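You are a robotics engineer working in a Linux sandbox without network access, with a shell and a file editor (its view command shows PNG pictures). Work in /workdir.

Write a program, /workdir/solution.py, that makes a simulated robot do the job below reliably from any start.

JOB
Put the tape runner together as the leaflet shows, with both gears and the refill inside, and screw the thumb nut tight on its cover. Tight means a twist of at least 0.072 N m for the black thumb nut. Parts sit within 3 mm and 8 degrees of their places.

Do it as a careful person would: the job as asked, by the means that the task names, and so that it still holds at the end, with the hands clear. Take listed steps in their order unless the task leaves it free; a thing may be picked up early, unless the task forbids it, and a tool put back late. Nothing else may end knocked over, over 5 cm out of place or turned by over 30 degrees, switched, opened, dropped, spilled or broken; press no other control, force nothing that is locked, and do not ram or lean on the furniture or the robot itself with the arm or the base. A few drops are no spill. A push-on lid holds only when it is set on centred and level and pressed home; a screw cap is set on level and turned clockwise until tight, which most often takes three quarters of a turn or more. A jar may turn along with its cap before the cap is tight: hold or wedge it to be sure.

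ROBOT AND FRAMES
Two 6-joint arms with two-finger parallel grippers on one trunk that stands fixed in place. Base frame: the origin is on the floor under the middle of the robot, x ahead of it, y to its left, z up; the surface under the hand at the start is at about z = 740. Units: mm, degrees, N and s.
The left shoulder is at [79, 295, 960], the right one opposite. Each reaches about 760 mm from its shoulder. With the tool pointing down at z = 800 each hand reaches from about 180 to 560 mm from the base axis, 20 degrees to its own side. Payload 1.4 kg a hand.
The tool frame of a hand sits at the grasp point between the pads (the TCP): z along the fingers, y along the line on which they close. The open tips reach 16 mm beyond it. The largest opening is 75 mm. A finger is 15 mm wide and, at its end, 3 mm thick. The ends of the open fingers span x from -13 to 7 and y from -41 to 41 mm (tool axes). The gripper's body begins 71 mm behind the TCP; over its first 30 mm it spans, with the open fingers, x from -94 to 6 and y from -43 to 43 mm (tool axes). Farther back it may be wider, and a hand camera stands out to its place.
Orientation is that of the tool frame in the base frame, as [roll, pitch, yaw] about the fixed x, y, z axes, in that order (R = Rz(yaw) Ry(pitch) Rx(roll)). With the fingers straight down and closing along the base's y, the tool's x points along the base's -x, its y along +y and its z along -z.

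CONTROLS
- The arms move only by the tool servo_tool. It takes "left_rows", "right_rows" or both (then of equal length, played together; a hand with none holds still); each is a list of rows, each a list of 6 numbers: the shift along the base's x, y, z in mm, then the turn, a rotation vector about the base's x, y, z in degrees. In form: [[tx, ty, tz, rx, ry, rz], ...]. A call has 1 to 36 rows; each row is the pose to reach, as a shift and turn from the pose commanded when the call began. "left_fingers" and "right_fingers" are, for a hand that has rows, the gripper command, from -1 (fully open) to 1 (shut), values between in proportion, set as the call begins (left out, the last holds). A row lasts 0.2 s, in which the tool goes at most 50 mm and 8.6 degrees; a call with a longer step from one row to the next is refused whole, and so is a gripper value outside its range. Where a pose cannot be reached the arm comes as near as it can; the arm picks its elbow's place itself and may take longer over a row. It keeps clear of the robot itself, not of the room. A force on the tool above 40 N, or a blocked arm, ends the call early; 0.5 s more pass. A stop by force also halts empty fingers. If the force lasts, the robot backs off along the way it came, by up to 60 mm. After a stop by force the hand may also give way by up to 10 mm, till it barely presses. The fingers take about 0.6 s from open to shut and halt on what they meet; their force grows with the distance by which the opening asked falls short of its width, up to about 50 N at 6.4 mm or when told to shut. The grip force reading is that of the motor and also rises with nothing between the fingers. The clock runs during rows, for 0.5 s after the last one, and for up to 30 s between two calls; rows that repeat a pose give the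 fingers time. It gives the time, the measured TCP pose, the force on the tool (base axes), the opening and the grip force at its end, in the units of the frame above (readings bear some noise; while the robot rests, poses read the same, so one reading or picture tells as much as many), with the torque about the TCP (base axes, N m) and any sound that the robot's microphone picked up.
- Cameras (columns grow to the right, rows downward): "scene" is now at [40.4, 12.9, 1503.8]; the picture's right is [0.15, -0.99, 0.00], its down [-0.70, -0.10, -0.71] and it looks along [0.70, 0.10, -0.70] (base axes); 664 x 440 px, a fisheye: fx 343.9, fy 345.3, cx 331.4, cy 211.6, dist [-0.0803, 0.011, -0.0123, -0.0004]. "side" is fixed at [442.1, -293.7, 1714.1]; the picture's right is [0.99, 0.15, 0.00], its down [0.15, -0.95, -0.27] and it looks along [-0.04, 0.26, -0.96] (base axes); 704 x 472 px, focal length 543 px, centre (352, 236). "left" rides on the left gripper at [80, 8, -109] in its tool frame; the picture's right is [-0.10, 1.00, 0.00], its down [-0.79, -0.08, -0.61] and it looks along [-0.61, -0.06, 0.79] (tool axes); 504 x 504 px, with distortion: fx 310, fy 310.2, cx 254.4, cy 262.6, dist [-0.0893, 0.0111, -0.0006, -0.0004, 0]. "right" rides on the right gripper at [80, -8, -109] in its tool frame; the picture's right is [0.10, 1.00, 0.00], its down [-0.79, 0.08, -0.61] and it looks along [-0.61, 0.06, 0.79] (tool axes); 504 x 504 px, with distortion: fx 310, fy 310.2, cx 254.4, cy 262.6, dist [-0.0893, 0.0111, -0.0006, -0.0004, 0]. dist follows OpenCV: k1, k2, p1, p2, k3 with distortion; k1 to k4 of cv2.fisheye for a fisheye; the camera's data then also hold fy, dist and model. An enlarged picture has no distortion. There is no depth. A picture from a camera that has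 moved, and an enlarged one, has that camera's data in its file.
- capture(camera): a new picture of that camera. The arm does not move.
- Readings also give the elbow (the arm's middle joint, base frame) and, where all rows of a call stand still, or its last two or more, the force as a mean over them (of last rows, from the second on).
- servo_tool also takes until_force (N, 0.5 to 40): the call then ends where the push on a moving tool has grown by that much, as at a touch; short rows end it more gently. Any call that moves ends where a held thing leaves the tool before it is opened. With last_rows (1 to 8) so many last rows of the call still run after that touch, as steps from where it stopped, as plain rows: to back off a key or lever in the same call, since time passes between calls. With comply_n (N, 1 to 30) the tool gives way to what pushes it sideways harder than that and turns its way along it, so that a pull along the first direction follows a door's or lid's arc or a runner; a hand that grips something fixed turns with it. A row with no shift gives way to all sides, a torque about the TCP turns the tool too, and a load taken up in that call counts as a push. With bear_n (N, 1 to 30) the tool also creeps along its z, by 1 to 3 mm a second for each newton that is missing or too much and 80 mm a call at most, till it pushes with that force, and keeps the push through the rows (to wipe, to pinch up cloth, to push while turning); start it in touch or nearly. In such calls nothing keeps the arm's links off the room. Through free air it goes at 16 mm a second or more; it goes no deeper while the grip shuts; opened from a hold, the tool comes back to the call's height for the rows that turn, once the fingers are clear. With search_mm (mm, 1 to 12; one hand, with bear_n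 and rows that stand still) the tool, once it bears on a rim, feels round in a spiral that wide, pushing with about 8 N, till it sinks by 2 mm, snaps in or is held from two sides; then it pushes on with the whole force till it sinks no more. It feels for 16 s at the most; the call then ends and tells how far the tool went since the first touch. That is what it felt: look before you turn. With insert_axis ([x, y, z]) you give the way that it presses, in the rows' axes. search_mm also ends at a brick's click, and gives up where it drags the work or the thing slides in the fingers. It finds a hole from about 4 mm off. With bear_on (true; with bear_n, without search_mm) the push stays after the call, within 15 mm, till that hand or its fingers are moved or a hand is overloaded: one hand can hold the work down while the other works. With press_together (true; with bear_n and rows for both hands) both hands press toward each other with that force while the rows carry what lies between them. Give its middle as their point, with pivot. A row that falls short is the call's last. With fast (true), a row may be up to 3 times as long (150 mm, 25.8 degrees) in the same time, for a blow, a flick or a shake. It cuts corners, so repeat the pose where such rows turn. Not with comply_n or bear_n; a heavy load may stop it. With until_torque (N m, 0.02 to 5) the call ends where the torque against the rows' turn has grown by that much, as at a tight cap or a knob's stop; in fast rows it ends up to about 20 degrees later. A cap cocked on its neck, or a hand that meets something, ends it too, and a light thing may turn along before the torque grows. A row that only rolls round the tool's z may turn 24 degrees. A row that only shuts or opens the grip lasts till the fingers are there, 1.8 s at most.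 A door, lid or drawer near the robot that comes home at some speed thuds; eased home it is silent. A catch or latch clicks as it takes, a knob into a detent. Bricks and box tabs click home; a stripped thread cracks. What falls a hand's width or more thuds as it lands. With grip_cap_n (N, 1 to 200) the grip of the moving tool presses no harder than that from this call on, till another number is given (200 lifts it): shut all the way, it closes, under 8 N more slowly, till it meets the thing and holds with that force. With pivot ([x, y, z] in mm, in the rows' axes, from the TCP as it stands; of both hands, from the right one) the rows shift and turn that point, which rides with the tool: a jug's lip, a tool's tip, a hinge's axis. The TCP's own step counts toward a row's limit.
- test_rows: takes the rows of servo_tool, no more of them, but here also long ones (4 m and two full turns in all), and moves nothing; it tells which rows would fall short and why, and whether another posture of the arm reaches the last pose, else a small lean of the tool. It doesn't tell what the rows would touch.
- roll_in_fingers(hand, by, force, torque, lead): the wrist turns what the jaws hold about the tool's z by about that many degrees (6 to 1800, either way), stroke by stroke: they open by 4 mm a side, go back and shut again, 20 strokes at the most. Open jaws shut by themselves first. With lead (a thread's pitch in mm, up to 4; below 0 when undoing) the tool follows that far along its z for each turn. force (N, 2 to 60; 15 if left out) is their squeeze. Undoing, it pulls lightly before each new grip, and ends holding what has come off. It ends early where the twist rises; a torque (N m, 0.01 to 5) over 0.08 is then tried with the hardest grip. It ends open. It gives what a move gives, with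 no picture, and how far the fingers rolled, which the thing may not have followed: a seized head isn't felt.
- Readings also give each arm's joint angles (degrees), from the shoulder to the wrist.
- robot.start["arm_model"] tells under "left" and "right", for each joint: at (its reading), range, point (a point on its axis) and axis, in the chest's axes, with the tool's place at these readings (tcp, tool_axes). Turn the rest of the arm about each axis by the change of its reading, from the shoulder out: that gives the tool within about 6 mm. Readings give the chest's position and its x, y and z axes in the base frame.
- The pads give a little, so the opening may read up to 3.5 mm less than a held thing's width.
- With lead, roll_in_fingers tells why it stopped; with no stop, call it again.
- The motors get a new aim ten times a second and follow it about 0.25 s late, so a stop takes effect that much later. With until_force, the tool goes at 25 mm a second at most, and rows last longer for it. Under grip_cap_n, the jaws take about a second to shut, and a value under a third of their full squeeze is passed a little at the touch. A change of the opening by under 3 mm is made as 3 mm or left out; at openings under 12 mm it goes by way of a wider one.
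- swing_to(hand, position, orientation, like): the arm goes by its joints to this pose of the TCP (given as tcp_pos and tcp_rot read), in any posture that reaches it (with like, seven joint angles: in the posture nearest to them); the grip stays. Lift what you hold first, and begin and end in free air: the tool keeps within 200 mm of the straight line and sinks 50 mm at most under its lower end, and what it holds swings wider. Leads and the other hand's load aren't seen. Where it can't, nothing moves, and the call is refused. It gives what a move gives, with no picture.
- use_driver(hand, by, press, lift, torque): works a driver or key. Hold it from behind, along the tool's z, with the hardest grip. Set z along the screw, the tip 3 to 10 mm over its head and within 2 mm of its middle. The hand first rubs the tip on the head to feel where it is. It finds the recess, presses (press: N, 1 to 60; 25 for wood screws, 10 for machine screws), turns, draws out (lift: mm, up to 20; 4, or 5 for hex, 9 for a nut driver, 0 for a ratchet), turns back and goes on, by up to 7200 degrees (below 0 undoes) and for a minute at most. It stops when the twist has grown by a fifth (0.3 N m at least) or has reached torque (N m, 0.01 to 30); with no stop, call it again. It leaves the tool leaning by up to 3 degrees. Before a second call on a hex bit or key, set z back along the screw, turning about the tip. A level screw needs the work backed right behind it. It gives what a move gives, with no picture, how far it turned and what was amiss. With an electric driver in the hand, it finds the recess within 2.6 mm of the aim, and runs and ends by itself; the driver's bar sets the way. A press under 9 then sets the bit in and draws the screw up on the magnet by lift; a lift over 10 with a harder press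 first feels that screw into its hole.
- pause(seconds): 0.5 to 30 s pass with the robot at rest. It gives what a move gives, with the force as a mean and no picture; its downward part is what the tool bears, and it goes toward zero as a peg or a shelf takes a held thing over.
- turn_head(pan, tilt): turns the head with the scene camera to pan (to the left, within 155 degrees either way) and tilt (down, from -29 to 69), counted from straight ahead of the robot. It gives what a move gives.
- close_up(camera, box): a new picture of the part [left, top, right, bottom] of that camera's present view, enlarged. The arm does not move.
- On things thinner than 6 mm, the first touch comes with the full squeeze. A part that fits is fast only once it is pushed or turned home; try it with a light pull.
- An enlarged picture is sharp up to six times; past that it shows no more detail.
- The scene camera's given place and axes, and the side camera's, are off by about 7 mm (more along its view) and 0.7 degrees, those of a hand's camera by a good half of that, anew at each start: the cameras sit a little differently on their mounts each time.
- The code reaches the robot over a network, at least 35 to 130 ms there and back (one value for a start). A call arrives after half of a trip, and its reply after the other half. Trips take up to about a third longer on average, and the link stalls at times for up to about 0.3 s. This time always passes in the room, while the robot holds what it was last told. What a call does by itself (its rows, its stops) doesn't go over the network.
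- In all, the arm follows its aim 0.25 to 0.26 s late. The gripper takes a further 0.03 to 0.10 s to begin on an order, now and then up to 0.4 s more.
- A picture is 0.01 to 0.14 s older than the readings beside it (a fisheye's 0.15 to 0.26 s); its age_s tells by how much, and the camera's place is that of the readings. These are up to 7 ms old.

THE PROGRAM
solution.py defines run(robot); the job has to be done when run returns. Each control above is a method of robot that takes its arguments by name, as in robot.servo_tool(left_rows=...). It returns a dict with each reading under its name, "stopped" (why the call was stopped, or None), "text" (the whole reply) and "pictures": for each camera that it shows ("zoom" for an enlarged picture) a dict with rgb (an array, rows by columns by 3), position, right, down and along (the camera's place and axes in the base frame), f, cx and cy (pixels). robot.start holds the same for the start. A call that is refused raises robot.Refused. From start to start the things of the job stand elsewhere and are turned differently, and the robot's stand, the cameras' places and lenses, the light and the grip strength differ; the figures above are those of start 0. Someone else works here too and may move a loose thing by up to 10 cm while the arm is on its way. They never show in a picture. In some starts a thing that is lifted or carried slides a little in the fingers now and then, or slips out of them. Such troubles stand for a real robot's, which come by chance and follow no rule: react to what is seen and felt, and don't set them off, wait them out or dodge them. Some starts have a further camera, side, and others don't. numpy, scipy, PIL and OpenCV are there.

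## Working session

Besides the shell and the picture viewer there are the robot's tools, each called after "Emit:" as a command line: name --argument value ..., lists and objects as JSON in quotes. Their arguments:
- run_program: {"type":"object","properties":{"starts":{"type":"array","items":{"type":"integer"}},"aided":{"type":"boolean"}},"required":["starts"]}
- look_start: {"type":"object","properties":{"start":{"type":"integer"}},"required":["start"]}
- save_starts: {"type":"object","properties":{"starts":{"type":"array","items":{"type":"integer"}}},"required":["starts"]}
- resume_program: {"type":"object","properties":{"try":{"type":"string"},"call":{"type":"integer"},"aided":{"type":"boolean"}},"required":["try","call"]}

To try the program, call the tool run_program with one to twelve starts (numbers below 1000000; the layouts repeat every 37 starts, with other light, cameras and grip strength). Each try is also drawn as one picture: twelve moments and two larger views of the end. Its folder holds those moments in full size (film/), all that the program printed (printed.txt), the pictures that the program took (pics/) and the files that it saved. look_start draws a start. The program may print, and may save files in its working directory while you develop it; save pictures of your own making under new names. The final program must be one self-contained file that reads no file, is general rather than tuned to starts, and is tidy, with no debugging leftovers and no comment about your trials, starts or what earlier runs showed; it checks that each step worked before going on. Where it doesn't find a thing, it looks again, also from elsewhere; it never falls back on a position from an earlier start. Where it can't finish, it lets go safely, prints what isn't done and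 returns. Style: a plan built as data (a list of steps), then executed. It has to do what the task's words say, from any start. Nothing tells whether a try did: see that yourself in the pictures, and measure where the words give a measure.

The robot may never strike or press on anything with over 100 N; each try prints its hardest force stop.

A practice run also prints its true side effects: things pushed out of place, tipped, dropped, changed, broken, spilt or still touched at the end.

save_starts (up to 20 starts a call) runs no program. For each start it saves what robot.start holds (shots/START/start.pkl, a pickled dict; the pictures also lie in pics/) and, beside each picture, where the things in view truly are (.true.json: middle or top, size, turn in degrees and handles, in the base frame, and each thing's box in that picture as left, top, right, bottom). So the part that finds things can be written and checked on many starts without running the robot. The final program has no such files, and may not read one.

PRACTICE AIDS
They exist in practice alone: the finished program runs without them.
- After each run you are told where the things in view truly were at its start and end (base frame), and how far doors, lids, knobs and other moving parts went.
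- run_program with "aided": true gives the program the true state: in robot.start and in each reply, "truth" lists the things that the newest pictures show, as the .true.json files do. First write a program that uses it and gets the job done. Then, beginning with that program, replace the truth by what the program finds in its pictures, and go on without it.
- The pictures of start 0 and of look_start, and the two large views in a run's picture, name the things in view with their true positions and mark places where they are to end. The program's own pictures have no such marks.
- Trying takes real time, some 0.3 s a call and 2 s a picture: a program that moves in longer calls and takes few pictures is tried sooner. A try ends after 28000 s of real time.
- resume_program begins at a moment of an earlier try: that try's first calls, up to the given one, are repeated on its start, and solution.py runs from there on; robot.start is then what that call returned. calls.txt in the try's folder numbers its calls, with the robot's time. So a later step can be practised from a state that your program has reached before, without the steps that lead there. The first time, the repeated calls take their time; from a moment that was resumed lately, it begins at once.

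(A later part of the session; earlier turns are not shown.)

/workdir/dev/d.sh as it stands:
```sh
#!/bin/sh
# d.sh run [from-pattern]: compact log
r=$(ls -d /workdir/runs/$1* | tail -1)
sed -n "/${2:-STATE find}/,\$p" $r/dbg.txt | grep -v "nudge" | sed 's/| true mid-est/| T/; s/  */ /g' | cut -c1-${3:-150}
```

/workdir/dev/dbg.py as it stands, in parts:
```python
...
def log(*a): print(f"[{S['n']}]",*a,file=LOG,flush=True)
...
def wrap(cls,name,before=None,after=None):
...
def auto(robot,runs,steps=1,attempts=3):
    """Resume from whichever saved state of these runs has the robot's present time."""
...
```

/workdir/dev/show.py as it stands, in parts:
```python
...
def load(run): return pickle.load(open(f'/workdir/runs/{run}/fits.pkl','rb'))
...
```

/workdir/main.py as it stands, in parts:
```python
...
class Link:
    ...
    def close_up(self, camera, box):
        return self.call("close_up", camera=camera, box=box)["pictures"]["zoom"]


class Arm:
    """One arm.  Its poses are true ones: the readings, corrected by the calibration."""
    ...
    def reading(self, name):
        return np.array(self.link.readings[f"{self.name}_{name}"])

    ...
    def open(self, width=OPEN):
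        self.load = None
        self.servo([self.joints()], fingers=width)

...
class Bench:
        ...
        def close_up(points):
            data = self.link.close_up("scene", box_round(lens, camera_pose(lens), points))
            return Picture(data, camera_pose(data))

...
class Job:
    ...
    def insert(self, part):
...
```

```bash
cd /workdir; python3 dev/s.py 049 | cut -c1-1500
```

```text
049_start149 OK@62
      pick-red l-0/0 w12.7 lower16T OK@108
      pick-blue r45/14 w10.9 laydown pick-blue l-90/0 w10.9 lower12T OK@180
      EASY?PINCH pick-refill lower12T l-5/46 w13.2 laydown pick-refill l-61/0 w36.7 laydown pick-refill l-90/0 w36.7 lower16T OK@281
      pick-cover l-55/30 w53.5 lower12T OK@326
      pick-thumb l-5/0 w19.9 lower14T Sl/130/1 inf/.08 TAKES False lower42F Sl/130/1 -2.6/.32 2.3/.31 OK@445
      CRADLE lower24T inf/.18 inf/.10 pick-thumb lower18T Sl/130/8 5.4/.32 inf/.10 [561]!the thumb nut is not in its place! inf/.08 SURVEY ((0, 58),) ['thumb nut'] [591]!no hand gets at the thumb nut where it lies! 2.7/.37 CRADLE lower40F 4.5/.50 CRADLE lower11T 4.5/.77 Sl/180/0 4.0/.73 3.9/.70 3.4/.68 2.8/.68 2.3/.67 2.4/.64 1.8/.59 1.4/.59 tw0.108 1.0/.59 tw0.073 0.8/.61 tw0.125 tw0.168 0.4/.59 -0.2/.61 tw0.145 tw0.270 TIGHT-0.070 -0.1/.61 OK@887
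      END 890 t=2498
049_start151 OK@62
      pick-red l26/14 w13.1 laydown pick-red l-91/14 w12.4 lower30T OK@147
      pick-blue l-19/20 w10.4 lower22T OK@206
      pick-refill l98/14 w36.7 lower22T OK@267
      EASY?PINCH pick-cover lower12T l-18/48 w23.0 laydown pick-cover l0/20 w53.5 lower21T OK@352
      pick-thumb l-2/20 w20.9 lower16T Sl/120/18 5.0/.76 5.1/.82 OK@407
      Sl/120/20 5.1/.78 4.9/.65 4.7/.68 4.4/.63 4.6/.56 4.2/.66 4.0/.67 3.8/.62 3.7/.60 3.0/.62 2.9/.63 2.5/.47 2.6/.57 2.2/.52 1.8/.45 1.7/.63 1.6/.64 1.6/.58 1.0/.57 tw0.205 0.8/.46 tw0.325 TIGHT-0.090 0.9/.57 OK@682
      END 686 t=1868
049_start155 OK@81
      pick-red l-2/0 w13.2 lower21T OK@132
      pick-blue l0/0 w11.2 lower18T OK@184
      pick-refill l-49/20 w36.7 laydown pick-refill l-94/0 w36.7 lower20T OK@262
      EASY?PINCH pick-cover lower11T l-2/32 w22.4 [287]STOP(stopped in row 7 (left hand): the held thing left the tool; the commanded pose is now) [287]!the cover slipped out of the fingers! EASY?PINCH pick-cover lower17T l-4/33 w22.7 laydown pick-cover l-29/0 w53.5 [354]STOP(stopped in row 5 (left hand): the held thing left the tool; the commanded pose is now) [354]!the cover slipped out of the fingers! pick-cover l-19/0 w53.5 [378]STOP(stopped in row 14 (left hand): the held thing left the tool; the commanded pose is no) [378]!the cover slipped out of the fingers! pick-cover l-70/0 w53.5 lower11T OK@433
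      pick-thumb l-1/0 w21.0 lower19T Sl/130/0 inf/.09 TAKES False lower18T Sl/130/0 0.4/.35 1.6/.32 OK@535
      CRADLE lower44F -0.7/.27 NOSE lower49F [653]!the left arm fell short! Sl/180/0 inf/.18 inf/.07 pick-thumb lower15T Sl/120/10 [731]STOP(stopped in row 4 (left hand): the held thing left the tool; the commanded pose is now) [731]!the thumb nut slipped out of the fingers! inf/.06 SURVEY ((0, 58),) ['thumb nut'] pick-thumb lower13T Sl/130/7 [793]!the hand was hindered in turning the nut: it left its path! laydown pick-thumb [822]STOP(stopped in row 4 (left hand): the held thing left the tool; the commanded pose is now) [822]!the thumb nut slipped out of the fingers! inf/.01 [840]!the thumb nut is not where it was seen! END 843 t=1799
049_start158 OK@65
      [68]!the red gear is not where it was seen! pick-red l-152/14 w12.5 lower24T OK@142
      pick-blue l-17/20 w11.0 lower12T OK@184
      pick-refill l24/20 w36.6 laydown pick-refill l59/20 w36.6 lower9T OK@251
      EASY?PINCH pick-cover lower12T r-4/35 w23.2 laydown pick-cover l30/20 w53.4 lower13T OK@339
      pick-thumb l-13/20 w21.0 lower12T Sl/120/18 5.4/.69 5.3/.62 OK@390
      Sl/120/20 4.9/.82 4.9/.67 4.7/.64 4.5/.65 4.2/.55 4.2/.59 3.9/.61 3.6/.59 3.4/.50 3.0/.62 2.8/.49 2.7/.60 2.4/.64 2.2/.55 1.7/.66 1.6/.61 1.2/.55 1.2/.57 1.0/.64 tw0.122 0.7/.27 tw0.312 TIGHT-0.080 0.7/.56 OK@657
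      END 661 t=1735
049_start166 OK@64
      pick-red l-1/0 w12.6 lower14T OK@111
      pick-blue l61/14 w10.5 laydown pick-blue l-90/14 w10.9 lower12T OK@183
      EASY?PINCH pick-refill lower16T l3/46 w13.3 laydown pick-refill l1/10 w36.8 lower9T OK@262
      EASY?PINCH pick-cover lower13T r17/41 w23.2 laydown pick-cover l90/10 w53.5 lower16T OK@352
      [355]!the thumb nut is not where it was seen! pick-thumb l5/10 w20.6 lower17T Sl/130/9 6.0/.38 lower14T 4.3/.39 OK@439
      NOSE lower26T 5.6/.92 Sl/180/10 4.5/.94 4.4/.86 4.0/.87 3.5/.88 3.2/.90 2.8/.91 2.3/.81 2.1/.83 1.6/.81 1.4/.80 0.8/.70 0.5/.73 0.3/.74 tw0.230 TIGHT-0.060 0.1/.71 OK@689
      END 693 t=1405
049_start167 OK@62
      pick-red l0/20 w13.2 laydown pick-red l-90/20 w13.2 lower16T OK@132
      pick-blue r47/26 w10.5 lower18T OK@190
      pick-refill l52/30 w36.6 lower13T OK@240
      EASY?PINCH pick-cover lower12T r10/34 w22.8 laydown pick-cover l83/14 w53.4 lower12T OK@327
      pick-thumb l-4/20 w21.0 lower13T Sl/60/17 7.4/.42 lower10T 5.8/.69 OK@392
      Sl/60/20 5.5/.84 5.3/.76 5.5/.71 5.4/.64 [447]!the fingers missed the thumb nut! Sr/60/20 4.4/.59 4.9/.55 4.8/.52 4.6/.65 4.8/.64 4.4/.57 4.5/.61 4.6/.64 4.2/.64 4.2/.57 4.1/.59 4.1/.58 4.1/.62 4.0/.59 3.7/.54 3.7/.55 3.2/.53 3.6/.56 3.5/.57 3.2/.49 3.0/.45 3.2/.56 3.0/.47 3.0/.60 2.8/.53 2.8/.47 2.6/.50 2.6/.52 2.3/.49 2.1/.48 2.4/.53 1.9/.52 1.6/.43 1.5/.47 2.4/.38 1.7/.40 1.4/.48 1.4/.51 1.3/.53 1.4/.55 1.1/.57 1.1/.54 tw0.205 1.5/.48 tw0.340 TIGHT-0.065 0.7/.45 OK@937
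      END 941 t=2591
049_start173 OK@64
      pick-red l8/20 w12.3 lower16T OK@118
      pick-blue l-151/21 w10.9 laydown pick-blue l59/20 w11.1 lower15T OK@188
      EASY?PINCH pick-refill lower5T l-1/35 w10.5 laydown pick-refill l-125/14 w36.5 lower11T OK@259
      pick-cover r74/30 w53.3 laydown pick-cover l-129/14 w53.3 lower21T OK@344
      pick-thumb l4/20 w20.9 lower8T Sl/60/18 5.1/.69 5.1/.62 OK@386
      Sl/90/20 5.2/.79 5.2/.66 5.0/.62 4.9/.66 4.6/.67 4.6/.68 4.5/.68 4.3/.62 4.3/.63 4.0/.65 3.8/.67 3.7/.65 3.5/.56 3.4/.68 3.2/.61 3.0/.73 3.0/.64 2.5/.59 2.4/.63 2.1/.71 2.0/.66 1.8/.58 1.8/.64 1.4/.62 1.5/.62 1.1/.62 0.7/.61 tw0.170 1.0/.54 tw0.315 TIGHT-0.050 0.9/.57 OK@727
      END 731 t=1865
049_start182 OK@72
      pick-red l-150/14 w13.0 laydown pick-red l-59/0 w13.0 lower22T OK@152
      pick-blue l-62/20 w11.0 lower18T OK@201
      pick-refill l-39/10 w36.2 lower16T OK@249
      EASY?PINCH pick-cover lower17T l-11/36 w22.3 laydown pick-cover l31/0 w53.5 [305]STOP(stopped in row 11 (left hand): the held thing left the tool; the commanded pose is no) [305]!the cover slipped out of the fingers! pick-cover l-3/0 w53.5 lower19T OK@371
      pick-thumb l4/10 w20.9 lower17T Sl/130/9 inf/.14 TAKES False lower8T Sl/130/9 4.8/.82 4.8/.94 OK@455
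      Sl/180/10 5.5/.91 4.8/.87 4.5/.91 4.2/.85 3.6/.88 3.0/.90 2.5/.87 2.3/.83 1.9/.86 1.6/.79 1.1/.79 0.8/.78 0.5/.73 tw0.240 TIGHT-0.045 0.3/.74 OK@665
      END 668 t=1370
```

```bash
cd /workdir; sh dev/d.sh 049_start155 "STATE put the cover" 170 | grep -v "plans\|locate\|approach \[" | head -75
```

```text
[433] STATE put the cover on
[433] insert ['thumb nut'] t=568
[433] fetch ['thumb nut'] t=568
[436] inspect thumb nut q=0.76 [394.7 111.4 748.6] yaw -0.9 tilt 0.6 | T [-0.8 -1.4 1. ] yaw 87.0 tilt 0
[441] approach thumb nut q=0.77 [394.7 111.6 749. ] yaw -0.9 tilt 0.4 | T [-0.7 -1.6 0.6] yaw 87.0 tilt 0
[441] pick ['thumb nut', 'left'] t=577
[445] settle [ 0.8 -1.4 2. -0. -0.2 0. ]
[451] settle [-0.2 1. 0.4 0.1 0.1 -0.1]
[451] HOLD l-1/0
[452] shut 21.0
[454] sight_load thumb nut q=0.52 [392.1 111.7 784.9] yaw -0.9 tilt 0.5 | T [-0.2 -0.7 0.7] yaw 87.0 tilt 0
[454] sight_load thumb nut q=0.56 [391.7 111.7 785.3] yaw -0.8 tilt 2.2 | T [ 0.1 -0.7 0.2] yaw 87.0 tilt 0
[454] in hand [ 1.1 -0.8 18. ] up [0.1 0.1] x 0.2
[454] line_up ['left'] t=590
[456] sight_shell cover q=0.92 [479.6 105. 750.8] yaw -88.9 tilt 0.1 | T [-0.1 -2.1 0.4] yaw -89.0 tilt 0
[459] sight_load thumb nut q=0.60 [480.7 106.2 784.5] yaw 61.3 tilt 0.4 | T [-2.7 -3.2 1.1] yaw 149.0 tilt 1
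[459] sight_load thumb nut q=0.61 [480.9 106.4 784.2] yaw 60.8 tilt 1.0 | T [-2.8 -3.3 1.4] yaw 149.0 tilt 1
[459] in hand [ 1.1 -0.8 18.1] up [-0.2 0.1] x 0.2
[460] sight_shell cover q=1.00 [481.3 105.4 751.2] yaw -89.0 tilt 0.1 | T [-1.8 -2.6 -0. ] yaw -89.0 tilt 0
[460] lower ['left'] t=601
[468] settle [-1.5 0.4 -2. 0.1 0.3 0.2]
[479] lower -> True
[479] thread_takes ['left'] t=638
[479] SCREW left 130 lean 0
[481] twist 0.030 at 30 [-0.1 0.9 -0.4] 21.0 [-5.3 1.5 5.1]
[482] twist 0.060 at 60 [0.4 1. 0.5] 21.0 [ 4.7 -3.5 4. ]
[483] twist 0.020 at 90 [-1. 0.2 -0.5] 21.0 [ 5.4 -2.1 5.7]
[484] twist 0.060 at 120 [-0.5 0.4 0. ] 21.0 [ 7.6 -3.1 6. ]
[486] sight_shell cover q=0.40 [481.5 106.7 751.2] yaw -89.4 tilt 0.0 | T [ 2.2 -2.9 4. ] yaw -81.0 tilt 5
[486] sight_shell cover q=0.31 [482.2 106.2 751.2] yaw -86.0 tilt 0.0 | T [-0.1 -2.4 4. ] yaw -81.0 tilt 5
[487] sight_shell cover q=0.91 [480.4 106.2 753.1] yaw -80.5 tilt 4.4 | T [-1.6 -3. 1.5] yaw -81.0 tilt 5
[488] NUT h=inf q=0.09 ([480.0, 103.0, 779.0], 33.0, 0) ([484.0, 76.0, 764.0], -81.0, 5)
[490] sight_shell cover q=0.66 [483.2 104.6 751.3] yaw -80.2 tilt 0.0 | T [-5. -0.2 9.9] yaw -81.0 tilt 6
[490] sight_shell cover q=0.66 [483.2 104.6 751.3] yaw -80.2 tilt 0.0 | T [-5. -0.2 9.9] yaw -81.0 tilt 6
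[490] TAKES False
[491] line_up ['left'] t=684
[494] sight_shell cover q=0.01 [483.7 103.7 751.2] yaw -80.2 tilt 0.0 | T [-58.4 72.7 18. ] yaw 48.0 tilt 7
[494] sight_shell cover q=0.01 [483.6 103.8 751.2] yaw -77.2 tilt 0.0 | T [-59.8 72.3 18. ] yaw 48.0 tilt 7
[497] sight_load thumb nut q=0.41 [484.2 107.2 783.5] yaw 70.2 tilt 0.4 | T [-2.2 -4.2 1.1] yaw 162.0 tilt 1
[497] sight_load thumb nut q=0.46 [484.3 107.5 783.1] yaw 69.4 tilt 1.4 | T [-2.3 -4.4 1.4] yaw 162.0 tilt 1
[497] in hand [ 0.3 -0.8 17.9] up [0.1 0.1] x 0.2
[498] sight_shell cover q=0.07 [483.6 104.7 751.2] yaw -80.2 tilt 0.0 | T [11.7 46.7 14. ] yaw 48.0 tilt 7
[498] sight_shell cover q=0.06 [483.5 104.7 751.2] yaw -77.2 tilt 0.0 | T [10.3 46.4 14. ] yaw 48.0 tilt 7
[498] lower ['left'] t=723
[500] settle [ 0.4 0.1 0.1 -0.1 -0.4 -0.1]
[516] lower -> True
[516] thread_takes ['left'] t=792
[516] SCREW left 130 lean 0
[518] twist 0.070 at 30 [-0.4 -0.3 -0.8] 21.0 [-0.5 -1.8 6.8]
[519] twist 0.030 at 60 [-1.6 -0.3 -1.2] 21.0 [-3.9 1.6 5.9]
[520] twist 0.130 at 90 [-1.9 0.4 0.4] 21.0 [ 1.6 -1.5 6.7]
[521] twist 0.170 at 120 [-3. 4.1 0.2] 21.0 [ 2.4 -2.1 7.1]
[523] sight_shell cover q=0.05 [483.2 104.8 751.2] yaw -80.2 tilt 0.0 | T [12. 43.6 9. ] yaw 39.0 tilt 11
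[523] sight_shell cover q=0.33 [479.5 107.9 751.1] yaw -83.2 tilt 0.1 | T [17.2 40.8 9.1] yaw 39.0 tilt 11
[524] sight_shell cover q=0.87 [479.3 111.5 762.4] yaw 37.5 tilt 3.1 | T [-0.9 -7.5 -3.3] yaw 39.0 tilt 11
[525] NUT h=0.4 q=0.35 ([478.0, 106.0, 782.0], 42.0, 6) ([500.0, 121.0, 769.0], 39.0, 11)
[525] TAKES True
[525] let_go ['left'] t=839
[533] sight_shell cover q=0.06 [478.7 110.6 751.2] yaw 37.6 tilt 0.0 | T [ 0.2 -5.6 8. ] yaw 40.0 tilt 11
[533] sight_shell cover q=0.36 [482.3 107.3 751.4] yaw 39.0 tilt 0.1 | T [-2.9 -2.8 7.8] yaw 40.0 tilt 11
[534] sight_shell cover q=0.96 [482.1 107.1 759.4] yaw 39.6 tilt 8.4 | T [-1.5 -3.6 -1. ] yaw 40.0 tilt 11
[535] NUT h=1.6 q=0.32 ([478.0, 105.0, 782.0], 44.0, 7) ([501.0, 122.0, 768.0], 40.0, 11)
[535] SEATED thumb nut True
[535] STATE start the thumb nut on the stud
[535] tighten ['thumb nut'] t=854
[535] cradle [] t=854
[542] settle [ 1.2 0.2 0.5 0.1 -0.5 0.3]
[542] HOLD l39/8
[543] shut 21.0
[546] lower ['left'] t=879
[548] settle [-0.2 -0.3 -1.8 0. 0.2 0. ]
[590] lower -> False
[598] sight_shell cover q=0.09 [481.9 107.3 751.2] yaw -89.6 tilt 0.0 | T [-0.1 -3.5 9. ] yaw -89.0 tilt 5
[598] sight_shell cover q=0.41 [487.7 107.1 751.4] yaw -86.9 tilt 0.0 | T [-7.2 -3.3 8.8] yaw -89.0 tilt 5
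[599] sight_shell cover q=0.89 [484.1 106.2 758. ] yaw -88.8 tilt 4.5 | T [-2.7 -3.2 0.1] yaw -89.0 tilt 5
```

```bash
cd /workdir; sh dev/d.sh 049_start149 "STATE put the cover" 170 | grep -v "plans\|locate\|approach \[" | head -62
```

```text
[326] STATE put the cover on
[326] insert ['thumb nut'] t=428
[326] fetch ['thumb nut'] t=428
[329] inspect thumb nut q=0.70 [315.2 52.7 749.3] yaw -4.7 tilt 0.6 | T [-2.3 6.4 0.3] yaw -23.0 tilt 0
[334] approach thumb nut q=0.73 [314.8 52.6 749.4] yaw -4.7 tilt 0.3 | T [-1.9 6.4 0.1] yaw -23.0 tilt 0
[334] pick ['thumb nut', 'left'] t=436
[336] settle [ 0.4 -0.9 1.3 0. -0.3 -0.2]
[343] settle [ 0.7 -0.3 0.9 -0.1 -0.1 0. ]
[343] HOLD l-5/0
[344] shut 19.9
[346] sight_load thumb nut q=0.55 [315.2 52.6 787.9] yaw -4.8 tilt 0.2 | T [-2.2 6.4 -0.4] yaw -29.0 tilt 1
[346] sight_load thumb nut q=0.55 [315.1 52.6 788. ] yaw -4.8 tilt 0.2 | T [-2.1 6.4 -0.4] yaw -29.0 tilt 1
[346] in hand [-0.3 -0.1 18.4] up [0.4 0.3] x 0.1
[346] line_up ['left'] t=446
[348] sight_shell cover q=0.92 [430.9 99.2 751.2] yaw -89.4 tilt 0.0 | T [-2.2 4.7 -0.1] yaw -90.0 tilt 0
[351] sight_load thumb nut q=0.52 [430.5 99.5 783.7] yaw 60.7 tilt 0.2 | T [-2.5 4.5 0.9] yaw 37.0 tilt 1
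[351] sight_load thumb nut q=0.52 [430.5 99.5 783.7] yaw 60.8 tilt 0.2 | T [-2.5 4.6 0.9] yaw 37.0 tilt 1
[351] in hand [-0.3 -0.1 18.3] up [0.4 0.3] x 0.1
[352] sight_shell cover q=1.00 [431.4 98.8 751.3] yaw -89.5 tilt 0.0 | T [-2.6 5. -0.1] yaw -90.0 tilt 0
[352] lower ['left'] t=459
[359] settle [-0.5 -0.2 0.8 -0.2 0.1 0.2]
[366] lower -> True
[366] thread_takes ['left'] t=479
[366] SCREW left 130 lean 1
[368] twist 0.060 at 30 [1. 0.2 0.2] 19.9 [1.6 0.9 4.9]
[369] twist 0.040 at 60 [ 0.1 0.3 -0.1] 19.9 [1.8 0.7 6. ]
[370] twist 0.080 at 90 [ 0.6 0.7 -0.1] 19.9 [ 3.2 -1.3 6.5]
[371] twist 0.080 at 120 [ 1. 1.1 -0.5] 19.9 [ 2.2 -0.3 7.8]
[373] sight_shell cover q=0.41 [433.4 100.3 751.1] yaw -89.5 tilt 0.0 | T [0.3 4.5 4.1] yaw -84.0 tilt 5
[373] sight_shell cover q=0.46 [433.4 100.3 751.1] yaw -86.4 tilt 0.0 | T [-1.1 4.5 4.1] yaw -84.0 tilt 5
[374] sight_shell cover q=0.89 [432.2 99.7 753.1] yaw -83.3 tilt 4.7 | T [-2. 4.6 1.2] yaw -84.0 tilt 5
[375] NUT h=inf q=0.08 ([431.0, 103.0, 779.0], -81.0, 0) ([434.0, 76.0, 764.0], -84.0, 5)
[377] sight_shell cover q=0.35 [434.6 98.1 751.3] yaw -83.3 tilt 0.0 | T [-4.8 5.6 8.9] yaw -82.0 tilt 6
[377] sight_shell cover q=0.67 [434.9 97.8 751.3] yaw -81.5 tilt 0.1 | T [-6. 5.7 8.8] yaw -82.0 tilt 6
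[377] TAKES False
[378] line_up ['left'] t=531
[380] sight_shell cover q=0.02 [435.2 97.2 751.2] yaw -81.5 tilt 0.0 | T [-49.3 87.3 22. ] yaw 35.0 tilt 6
[380] sight_shell cover q=0.02 [435.2 97.2 751.2] yaw -81.5 tilt 0.0 | T [-49.3 87.3 22. ] yaw 35.0 tilt 6
[383] sight_load thumb nut q=0.48 [435.2 99.1 783.7] yaw 58.7 tilt 0.4 | T [-3.2 4.9 0.9] yaw 36.0 tilt 1
[383] sight_load thumb nut q=0.49 [435.3 99.3 783.5] yaw 56.5 tilt 1.6 | T [-3.3 4.8 1.1] yaw 36.0 tilt 1
[383] in hand [-1.7 -0.2 17.8] up [0.9 0.3] x 0.1
[384] sight_shell cover q=0.04 [434.9 97.9 751.2] yaw -81.5 tilt 0.0 | T [16. 50.7 13. ] yaw 36.0 tilt 7
[384] sight_shell cover q=0.04 [434.8 97.8 751.2] yaw -78.5 tilt 0.0 | T [14.7 50.5 13. ] yaw 36.0 tilt 7
[384] lower ['left'] t=568
[389] settle [ 0.5 0.2 0.7 0. -0.1 -0. ]
[426] lower -> False
[426] thread_takes ['left'] t=730
[426] SCREW left 130 lean 1
[428] twist 0.090 at 30 [-0.6 2.3 -0. ] 19.9 [ 1.8 -2.2 8.2]
[429] twist -0.020 at 60 [-1.6 2.5 -0.6] 19.9 [-5.8 4.2 9.7]
[430] twist 0.150 at 90 [-0.5 4.9 0.2] 19.9 [-6.1 1.6 9.5]
[431] twist 0.090 at 120 [-0.3 5.4 -0.2] 19.9 [-7.3 3.2 10.7]
[433] sight_shell cover q=0.09 [435.8 97.1 751.2] yaw -81.5 tilt 0.0 | T [18.1 50.5 8. ] yaw 30.0 tilt 13
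[433] sight_shell cover q=0.11 [435.9 97. 751.2] yaw -84.5 tilt 0.0 | T [19.4 50.7 8. ] yaw 30.0 tilt 13
[434] sight_shell cover q=0.64 [437.6 99. 753.8] yaw 28.2 tilt 1.6 | T [-4.3 7.9 6.1] yaw 30.0 tilt 13
[435] NUT h=-2.6 q=0.32 ([432.0, 106.0, 782.0], -85.0, 7) ([458.0, 120.0, 768.0], 30.0, 13)
[435] TAKES True
[435] let_go ['left'] t=785
[443] sight_shell cover q=0.15 [440.3 98.3 751.3] yaw 27.9 tilt 0.0 | T [-7.9 9.7 7.9] yaw 30.0 tilt 15
[443] sight_shell cover q=0.22 [442.7 97.2 751.5] yaw 30.3 tilt 0.1 | T [-9.7 9.8 7.6] yaw 30.0 tilt 15
[444] sight_shell cover q=0.96 [434.9 102.2 760.3] yaw 29.1 tilt 10.8 | T [-1.5 3.8 -0.9] yaw 30.0 tilt 15
[445] NUT h=2.3 q=0.31 ([432.0, 108.0, 782.0], -85.0, 8) ([457.0, 121.0, 768.0], 30.0, 15)
```

```bash
cd /workdir; cat > dev/tr.py <<'E'
"""tr.py run calls...: truth at pictures"""
import sys,pickle;sys.path.insert(0,'/workdir')
D=pickle.load(open(f'/workdir/runs/{sys.argv[1]}/fits.pkl','rb'))
for n in map(int,sys.argv[2:]):
    print(n,'; '.join(f"{k.split()[-1] if 'gear' not in k else k.split()[1]} {[int(x) for x in t['centre']]} {t['yaw']:.0f}/{t['tilt']}" for k,t in D['pics'][n]['truth'].items() if 'foam' not in k and 'board' not in k and 'leaf' not in k))
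E
python3 dev/tr.py 049_start155 456 460 486 487 490 494 534 599; python3 dev/tr.py 049_start149 352 373 374 377 380; python3 dev/show.py 049_start155 460 487 488 490 049_start149 352 374 375 377; sh dev/d.sh 049_start182 "STATE put the cover" 170 | grep -A9 "SCREW left 130" | grep -v twist | head -12
```

```text
456 red [479, 103, 758] 137/0; blue [480, 72, 758] -7/0; refill [479, 67, 760] -91/0; cover [480, 75, 760] -89/0; nut [413, 140, 795] 148/0; shell [480, 75, 762] -89/0
460 red [479, 103, 758] 137/0; blue [480, 72, 758] -7/0; refill [479, 67, 760] -91/0; cover [480, 75, 760] -89/0; nut [478, 103, 790] 149/1; shell [480, 75, 762] -89/0
486 red [479, 103, 759] 138/0; blue [481, 72, 759] -9/0; refill [482, 68, 761] -85/1; cover [484, 76, 764] -81/5; nut [480, 103, 779] 33/0; shell [480, 75, 762] -90/0
487 red [479, 103, 759] 138/0; blue [481, 72, 759] -9/0; refill [482, 68, 761] -85/1; cover [484, 76, 764] -81/5; nut [480, 103, 779] 33/0; shell [480, 75, 762] -90/0
490 red [478, 104, 765] 138/0; blue [479, 73, 765] -9/0; refill [480, 69, 767] -85/1; cover [483, 77, 770] -81/6; nut [478, 104, 786] 33/0; shell [478, 76, 769] -90/0
494 red [412, 128, 773] -93/1; blue [436, 148, 774] 120/1; refill [438, 152, 776] 44/2; cover [430, 149, 778] 48/7; nut [412, 128, 793] 161/1; shell [434, 146, 778] 39/1
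534 red [480, 103, 762] -101/7; blue [506, 120, 763] 113/7; refill [508, 124, 766] 37/8; cover [501, 122, 768] 40/11; nut [478, 105, 782] 44/7; shell [503, 118, 767] 32/7
599 red [482, 104, 762] 130/8; blue [478, 73, 764] -16/8; refill [479, 69, 766] -93/8; cover [482, 76, 769] -89/5; nut [480, 105, 782] -85/8; shell [478, 76, 768] -98/8
352 red [429, 104, 758] 135/0; blue [429, 73, 758] 158/0; refill [429, 69, 760] -90/0; cover [429, 76, 760] -90/0; nut [428, 104, 789] 37/1; shell [430, 76, 762] -90/0
373 red [430, 103, 758] 131/0; blue [430, 72, 758] 154/0; refill [431, 68, 760] -88/0; cover [434, 77, 764] -84/5; nut [431, 103, 779] -81/0; shell [430, 75, 762] -92/0
374 red [430, 103, 758] 131/0; blue [430, 72, 758] 154/0; refill [431, 68, 760] -88/0; cover [434, 77, 764] -84/5; nut [431, 103, 779] -81/0; shell [430, 75, 762] -92/0
377 red [428, 104, 764] 133/0; blue [429, 72, 764] 155/0; refill [430, 68, 765] -86/0; cover [433, 76, 769] -82/6; nut [429, 104, 784] -82/0; shell [429, 76, 768] -90/0
380 red [368, 140, 777] -110/1; blue [395, 156, 778] -87/1; refill [399, 158, 779] 32/1; cover [390, 157, 782] 35/6; nut [368, 140, 798] 35/1; shell [392, 154, 782] 28/1
[413] SCREW left 130 lean 9
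[420] sight_shell cover q=0.89 [483. 99.1 751.2] yaw -91.0 tilt 0.1 | T [-1.5 4.7 0. ] yaw -90.0 tilt 0
[421] NUT h=inf q=0.14 ([480.0, 100.0, 781.0], 174.0, 2) ([481.0, 76.0, 760.0], -90.0, 0)
[423] sight_shell cover q=0.91 [483.2 98.6 751.2] yaw -91.1 tilt 0.0 | T [-1.7 5.2 0.1] yaw -90.0 tilt 0
[423] TAKES False
[424] line_up ['left'] t=580
--
[439] SCREW left 130 lean 9
[446] sight_shell cover q=0.90 [482.2 96.4 750.9] yaw -91.4 tilt 0.1 | T [-0.5 5.4 0.3] yaw -91.0 tilt 0
[447] NUT h=4.8 q=0.82 ([481.0, 103.0, 779.0], -160.0, 0) ([481.0, 74.0, 760.0], -91.0, 0)
[447] TAKES True
[447] let_go ['left'] t=638
```

View /workdir/v/f.png

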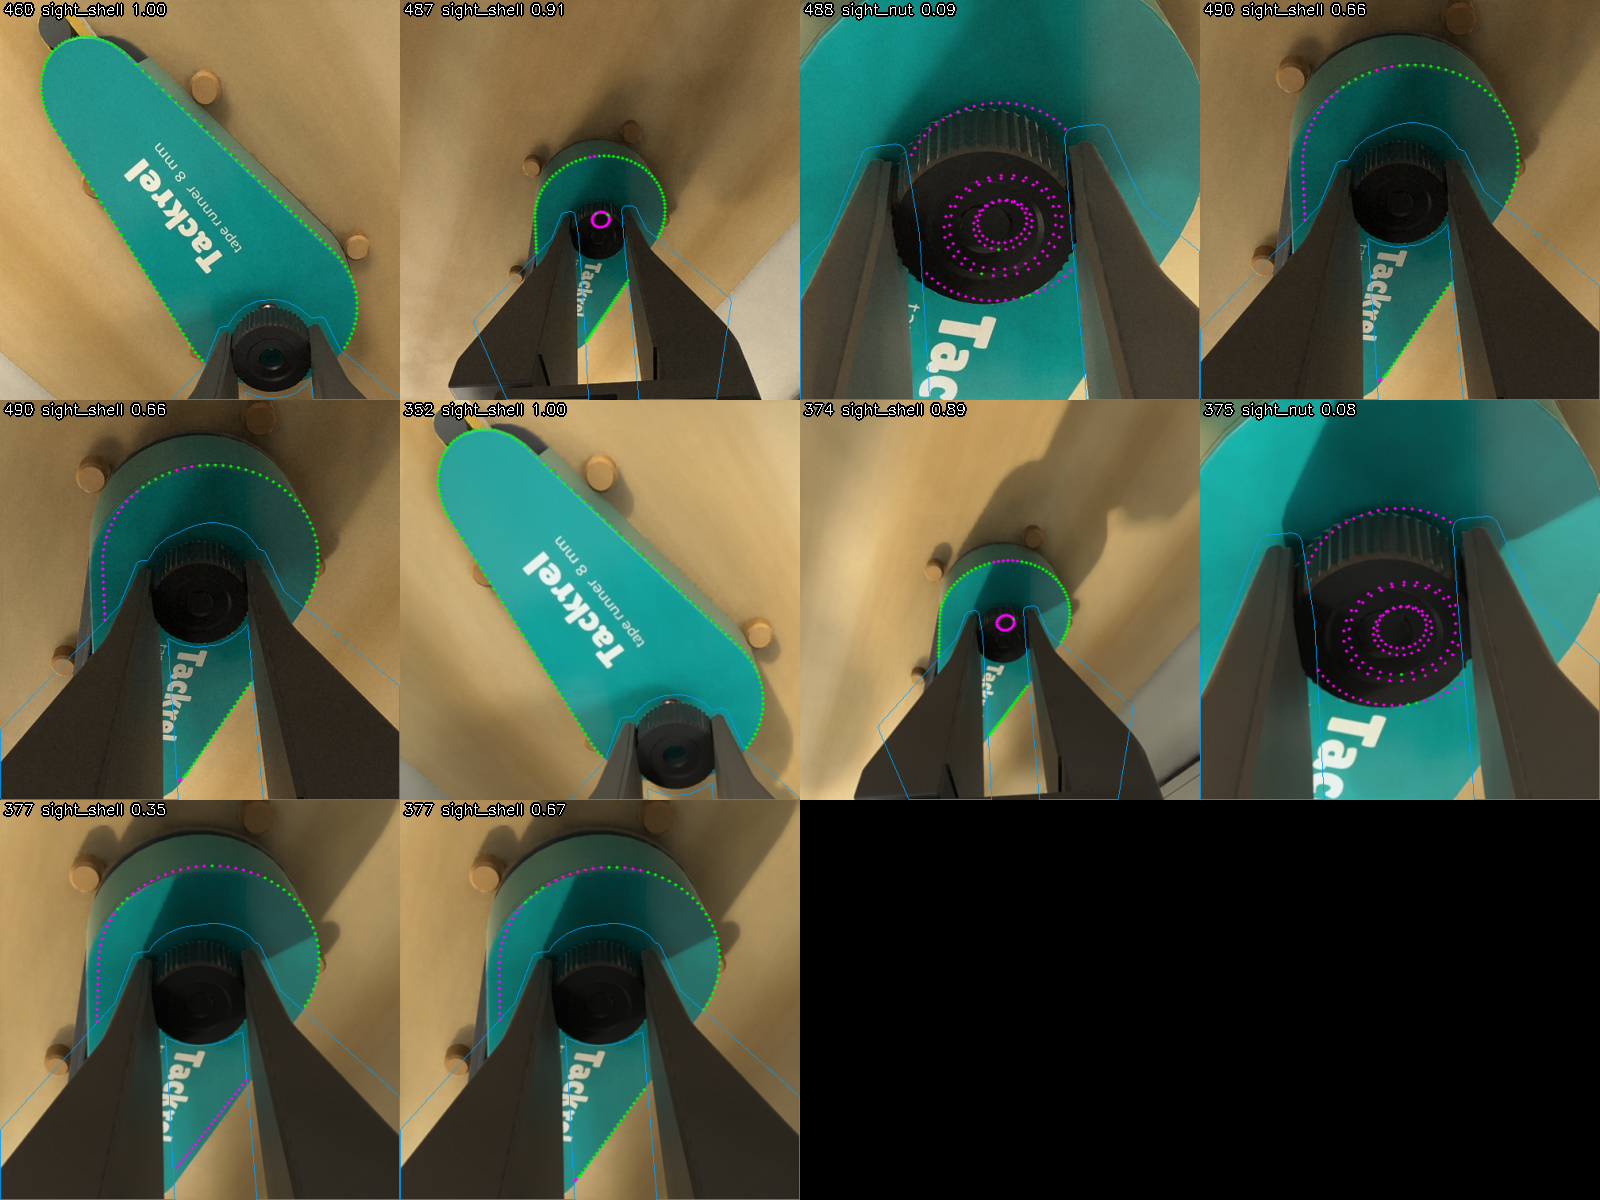

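```bash
cd /workdir; cat > dev/watch.py <<'E'
from dbg import *
W={'on':False}
def tline():
    return '; '.join(f"{k.split()[-1]} {[int(x) for x in t['centre']]} {t['yaw']:.0f}/{t['tilt']}" for k,t in S['truth'].items() if k.split()[-1] in('cover','nut','shell'))
_sv=M.Arm.servo
def servo(s,path,start=None,fingers=None,**o):
    r=_sv(s,path,start,fingers,**o)
    if W['on']:
        s.link.close_up(s.name,[130,130,380,380]);log('   W',len(path),tline(),s.reading('ft_force'),s.reading('moment')[2])
    return r
M.Arm.servo=servo
wrap(M.Job,'lower',before=lambda *a:W.update(on=True))
class Done(Exception): pass
def fin(*a): raise Done
wrap(M.Job,'thread_takes',after=fin)
E
cat > solution.py <<'E'
import sys; sys.path.insert(0,'/workdir/dev')
from watch import *
def run(robot): auto(robot,['049'],steps=1)
E
```

```text
(no output)
```

Emit:
resume_program --try "049_start155" --call 433 --aided true

```text
start 155: the program ran to its end; ended at 608 s after 69 calls; force stops 0; side effects: tr nut is still touched; picture: runs/050_start155/film.png
truly, at the start (base frame, mm): large red gear middle [407.0, 15.0, 756.0], turned 177.0 degrees; small blue gear middle [318.0, -60.0, 756.0], turned -3.0 degrees; tape refill middle [564.0, 206.0, 754.0], turned 130.0 degrees; teal runner cover middle [588.0, 44.0, 755.0], turned -92.0 degrees; black thumb nut middle [394.0, 110.0, 754.0], turned 87.0 degrees; runner parts board middle [445.0, 80.0, 747.0], turned -90.0 degrees; grey runner shell middle [480.0, 76.0, 762.0], turned -90.0 degrees
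truly, at the end (base frame, mm): large red gear middle [481.0, 103.0, 759.0], turned 136.0 degrees; small blue gear middle [480.0, 71.0, 758.0], turned -8.0 degrees; tape refill middle [480.0, 67.0, 760.0], turned -92.0 degrees; teal runner cover middle [480.0, 75.0, 760.0], turned -90.0 degrees; black thumb nut middle [480.0, 103.0, 779.0], turned 27.0 degrees; grey runner shell middle [480.0, 75.0, 762.0], turned -90.0 degrees; runner parts board middle [445.0, 80.0, 747.0], turned -90.0 degrees; tape runner leaflet middle [773.0, 165.0, 873.0], turned -83.0 degrees; red foam heart middle [587.0, -489.0, 754.0], turned -90.0 degrees; foam sticker f middle [590.0, -423.0, 754.0], turned -90.0 degrees; foam sticker o middle [590.0, -555.0, 754.0], turned -90.0 degrees
v/dbg.py", line 52, in g
    if after: after(r,*a,**k)
              ~~~~~^^^^^^^^^^
  File "/workdir/dev/watch.py", line 14, in fin
    def fin(*a): raise Done
                 ^^^^^^^^^^
watch.Done
```

```bash
cd /workdir; sed -n '/ lower \[/,$p' runs/050_start155/dbg.txt | sed 's/  */ /g' | grep " W \|twist\|SCREW\|NUT" | tail -18 | cut -c1-150; echo; sed -n '/^\[460\] lower/,/^\[486\]/p' runs/049_start155/dbg.txt | sed 's/  */ /g' | cut -c1-120 | tail -22; echo; sed -n '/^\[352\] lower/,/^\[366\]/p' runs/049_start149/dbg.txt | sed 's/  */ /g' | cut -c1-120 | tail -10
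```

```text
[480] W 1 cover [480, 76, 760] -89/0; nut [479, 103, 781] 148/1; shell [480, 75, 762] -89/0 [ 0.9 -0.5 0.8] -0.01
[482] W 1 cover [480, 76, 761] -89/1; nut [480, 103, 779] 148/1; shell [480, 75, 763] -89/1 [ 7.8 -2.9 -0.2] -0.01
[484] W 1 cover [480, 76, 761] -89/1; nut [480, 103, 779] 147/1; shell [480, 75, 763] -89/1 [-3.4 2. 2.1] 0.05
[486] W 1 cover [480, 76, 761] -89/0; nut [480, 103, 779] 147/1; shell [480, 75, 763] -89/0 [-3.4 2.6 3.3] 0.04
[488] W 1 cover [480, 76, 761] -89/0; nut [480, 103, 779] 147/0; shell [480, 75, 763] -89/0 [-1.4 0.4 1.9] 0.03
[488] SCREW left 130 lean 0
[490] W 4 cover [480, 75, 760] -90/0; nut [480, 103, 779] 147/0; shell [480, 75, 762] -89/0 [0.2 0.3 5.3] 0.03
[492] W 5 cover [480, 75, 760] -90/0; nut [480, 103, 779] 118/0; shell [480, 75, 762] -90/0 [-11.5 3.3 5.8] 0.06
[492] twist 0.060 at 30 [ 1. 0.7 -0.3] 21.0 [-11.5 3.3 5.8]
[494] W 5 cover [480, 75, 760] -90/0; nut [480, 103, 779] 88/0; shell [480, 75, 762] -90/0 [-3.1 1.7 4.4] 0.04
[494] twist 0.040 at 60 [ 1.2 -0.5 0.6] 21.0 [-3.1 1.7 4.4]
[496] W 5 cover [480, 75, 760] -90/0; nut [480, 103, 779] 57/0; shell [480, 75, 762] -90/0 [ 7.9 -3.4 6.3] 0.07
[496] twist 0.070 at 90 [ 1. -0.4 0.4] 21.0 [ 7.9 -3.4 6.3]
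[498] W 5 cover [480, 75, 760] -90/0; nut [480, 103, 779] 27/0; shell [480, 75, 762] -90/0 [ 4.6 -2.6 5.8] 0.02
[498] twist 0.020 at 120 [ 0.1 -0.4 -1.2] 21.0 [ 4.6 -2.6 5.8]
[500] W 4 cover [480, 75, 760] -90/0; nut [480, 103, 779] 27/0; shell [480, 75, 762] -90/0 [ 0.6 -0.5 2.9] 0.07
[502] NUT h=5.2 q=0.58 ([480.0, 103.0, 779.0], 27.0, 0) ([480.0, 75.0, 760.0], -90.0, 0)
 if self.thread_takes(arm, goal, span) if part is NUT else is_down:

[467] nudge [ 1.9 -0.7 2.3 -0.1 -0.4 -0.3] -> [-0.8 0.1 7.3 0.1 0.1 -0.2] [-8.1 2.8 -0.8]
[468] nudge [ 0.7 -0.1 0.2 -0.1 -0.1 0.2] -> [ 1.5 -0.4 9.5 -0.1 -0.3 -0.2] [-1.2 0.9 0.4]
[468] settle [-1.5 0.4 -2. 0.1 0.3 0.2]
[469] nudge [-0.8 0.2 -3. 0. 0.2 0.1] -> [ 1.2 -0.4 8.4 -0.1 -0.3 0.1] [0.7 0. 0.3]
[470] nudge [-0.6 0.2 -3. 0. 0.1 -0. ] -> [ 0.1 0. 7. 0. -0.1 0.1] [ 0.8 -0.9 0. ]
[471] nudge [-0. -0. -3. -0. 0.1 -0. ] -> [-0. 0.1 4.7 -0. -0.1 -0. ] [-9.1 2.5 1. ]
[472] nudge [ 0. -0. -3. 0. 0.1 0. ] -> [ 0.7 -0.2 3.3 -0.1 -0.3 0.1] [-8.1 3.2 1.2]
[473] nudge [-0.4 0.1 -3. 0. 0.2 -0. ] -> [ 1.4 -0.4 2.2 -0.2 -0.5 -0. ] [-3.3 1.3 0.6]
[474] nudge [-0.7 0.2 -3. 0.1 0.2 0. ] -> [ 1.7 -0.2 1.9 -0.2 -0.5 -0. ] [-4.9 1.8 3.7]
[475] nudge [-2.5 0.8 0. 0.1 0.1 1. ] -> [ 1.2 -0.8 1.9 -0.4 -0.4 0.9] [ 3.1 -0.4 2.8]
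[476] nudge [ 3.7 -2.2 0. 0.1 0.1 -2.2] -> [ 1.7 -0.8 2.1 -0.4 -0. -1. ] [-5.7 2.4 2.3]
[477] nudge [-3.7 4.2 0. 0.1 0. 0.8] -> [ 1.4 -0.7 2. -0.5 -0.4 -0.7] [-0.8 0.9 3.4]
[478] nudge [ 1.6 -5.2 0. 0.1 0.1 2. ] -> [ 2.4 -1.4 2. -0.4 -0.3 1.6] [0.5 0.3 3.1]
[479] nudge [-0.5 3. 5.6 0. 0. -1.5] -> [ 0.3 0.7 2.2 -0.3 0.3 0.5] [ 4.4 -1.8 0.5]
[479] lower -> True
[479] thread_takes ['left'] t=638
[479] SCREW left 130 lean 0
[481] twist 0.030 at 30 [-0.1 0.9 -0.4] 21.0 [-5.3 1.5 5.1]
[482] twist 0.060 at 60 [0.4 1. 0.5] 21.0 [ 4.7 -3.5 4. ]
[483] twist 0.020 at 90 [-1. 0.2 -0.5] 21.0 [ 5.4 -2.1 5.7]
[484] twist 0.060 at 120 [-0.5 0.4 0. ] 21.0 [ 7.6 -3.1 6. ]
[486] sight_shell cover q=0.40 [481.5 106.7 751.2] yaw -89.4 tilt 0.0 | true mid-est [ 2.2 -2.9 4. ] yaw -81.0 tilt 5

[358] nudge [-0.1 0.6 0.6 0.1 -0.1 -0. ] -> [ 0.1 -0.7 6.6 -0.1 0. -0.3] [ 3.7 -1.6 -0.3]
[359] nudge [-0.1 0.6 0.8 0.1 -0. 0.3] -> [ 0.5 0.2 6.7 0.2 -0.1 -0.2] [ 0.7 -0.7 -0.2]
[359] settle [-0.5 -0.2 0.8 -0.2 0.1 0.2]
[360] nudge [-0.2 -0.1 -3. -0.1 0. 0.1] -> [-0.4 -0. 6.1 0.1 0.1 -0.1] [-1.1 0.8 0. ]
[361] nudge [ 0.2 0. -3. -0. -0. 0.1] -> [-0.5 0. 3.7 0.1 0.3 -0.1] [-1.8 0.2 2.3]
[362] nudge [ 0.2 -0. -3. -0.1 -0.1 0. ] -> [ 0.9 -0.1 1.4 0. -0.3 -0.1] [ 7.8 -4. 0.6]
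[363] nudge [-0.1 0. -3. -0. 0.1 0. ] -> [ 0.6 -0.2 0.6 0. -0.2 0. ] [-5. 2.6 3. ]
[364] nudge [-0.1 0. -3. -0. 0. -0. ] -> [ 0.5 -0.1 0.2 -0. -0.3 0.1] [ 0. -0.3 3. ]
[365] nudge [-0.1 0. -2.6 0. 0. -0. ] -> [ 0.8 -0.2 0.3 -0. -0.3 -0. ] [0.1 0.7 5. ]
[366] nudge [0. 0. 6.7 0. 0. 0. ] -> [ 0.8 -0.3 0.9 -0. -0.3 0. ] [ 4.3 -1.2 0.9]
```

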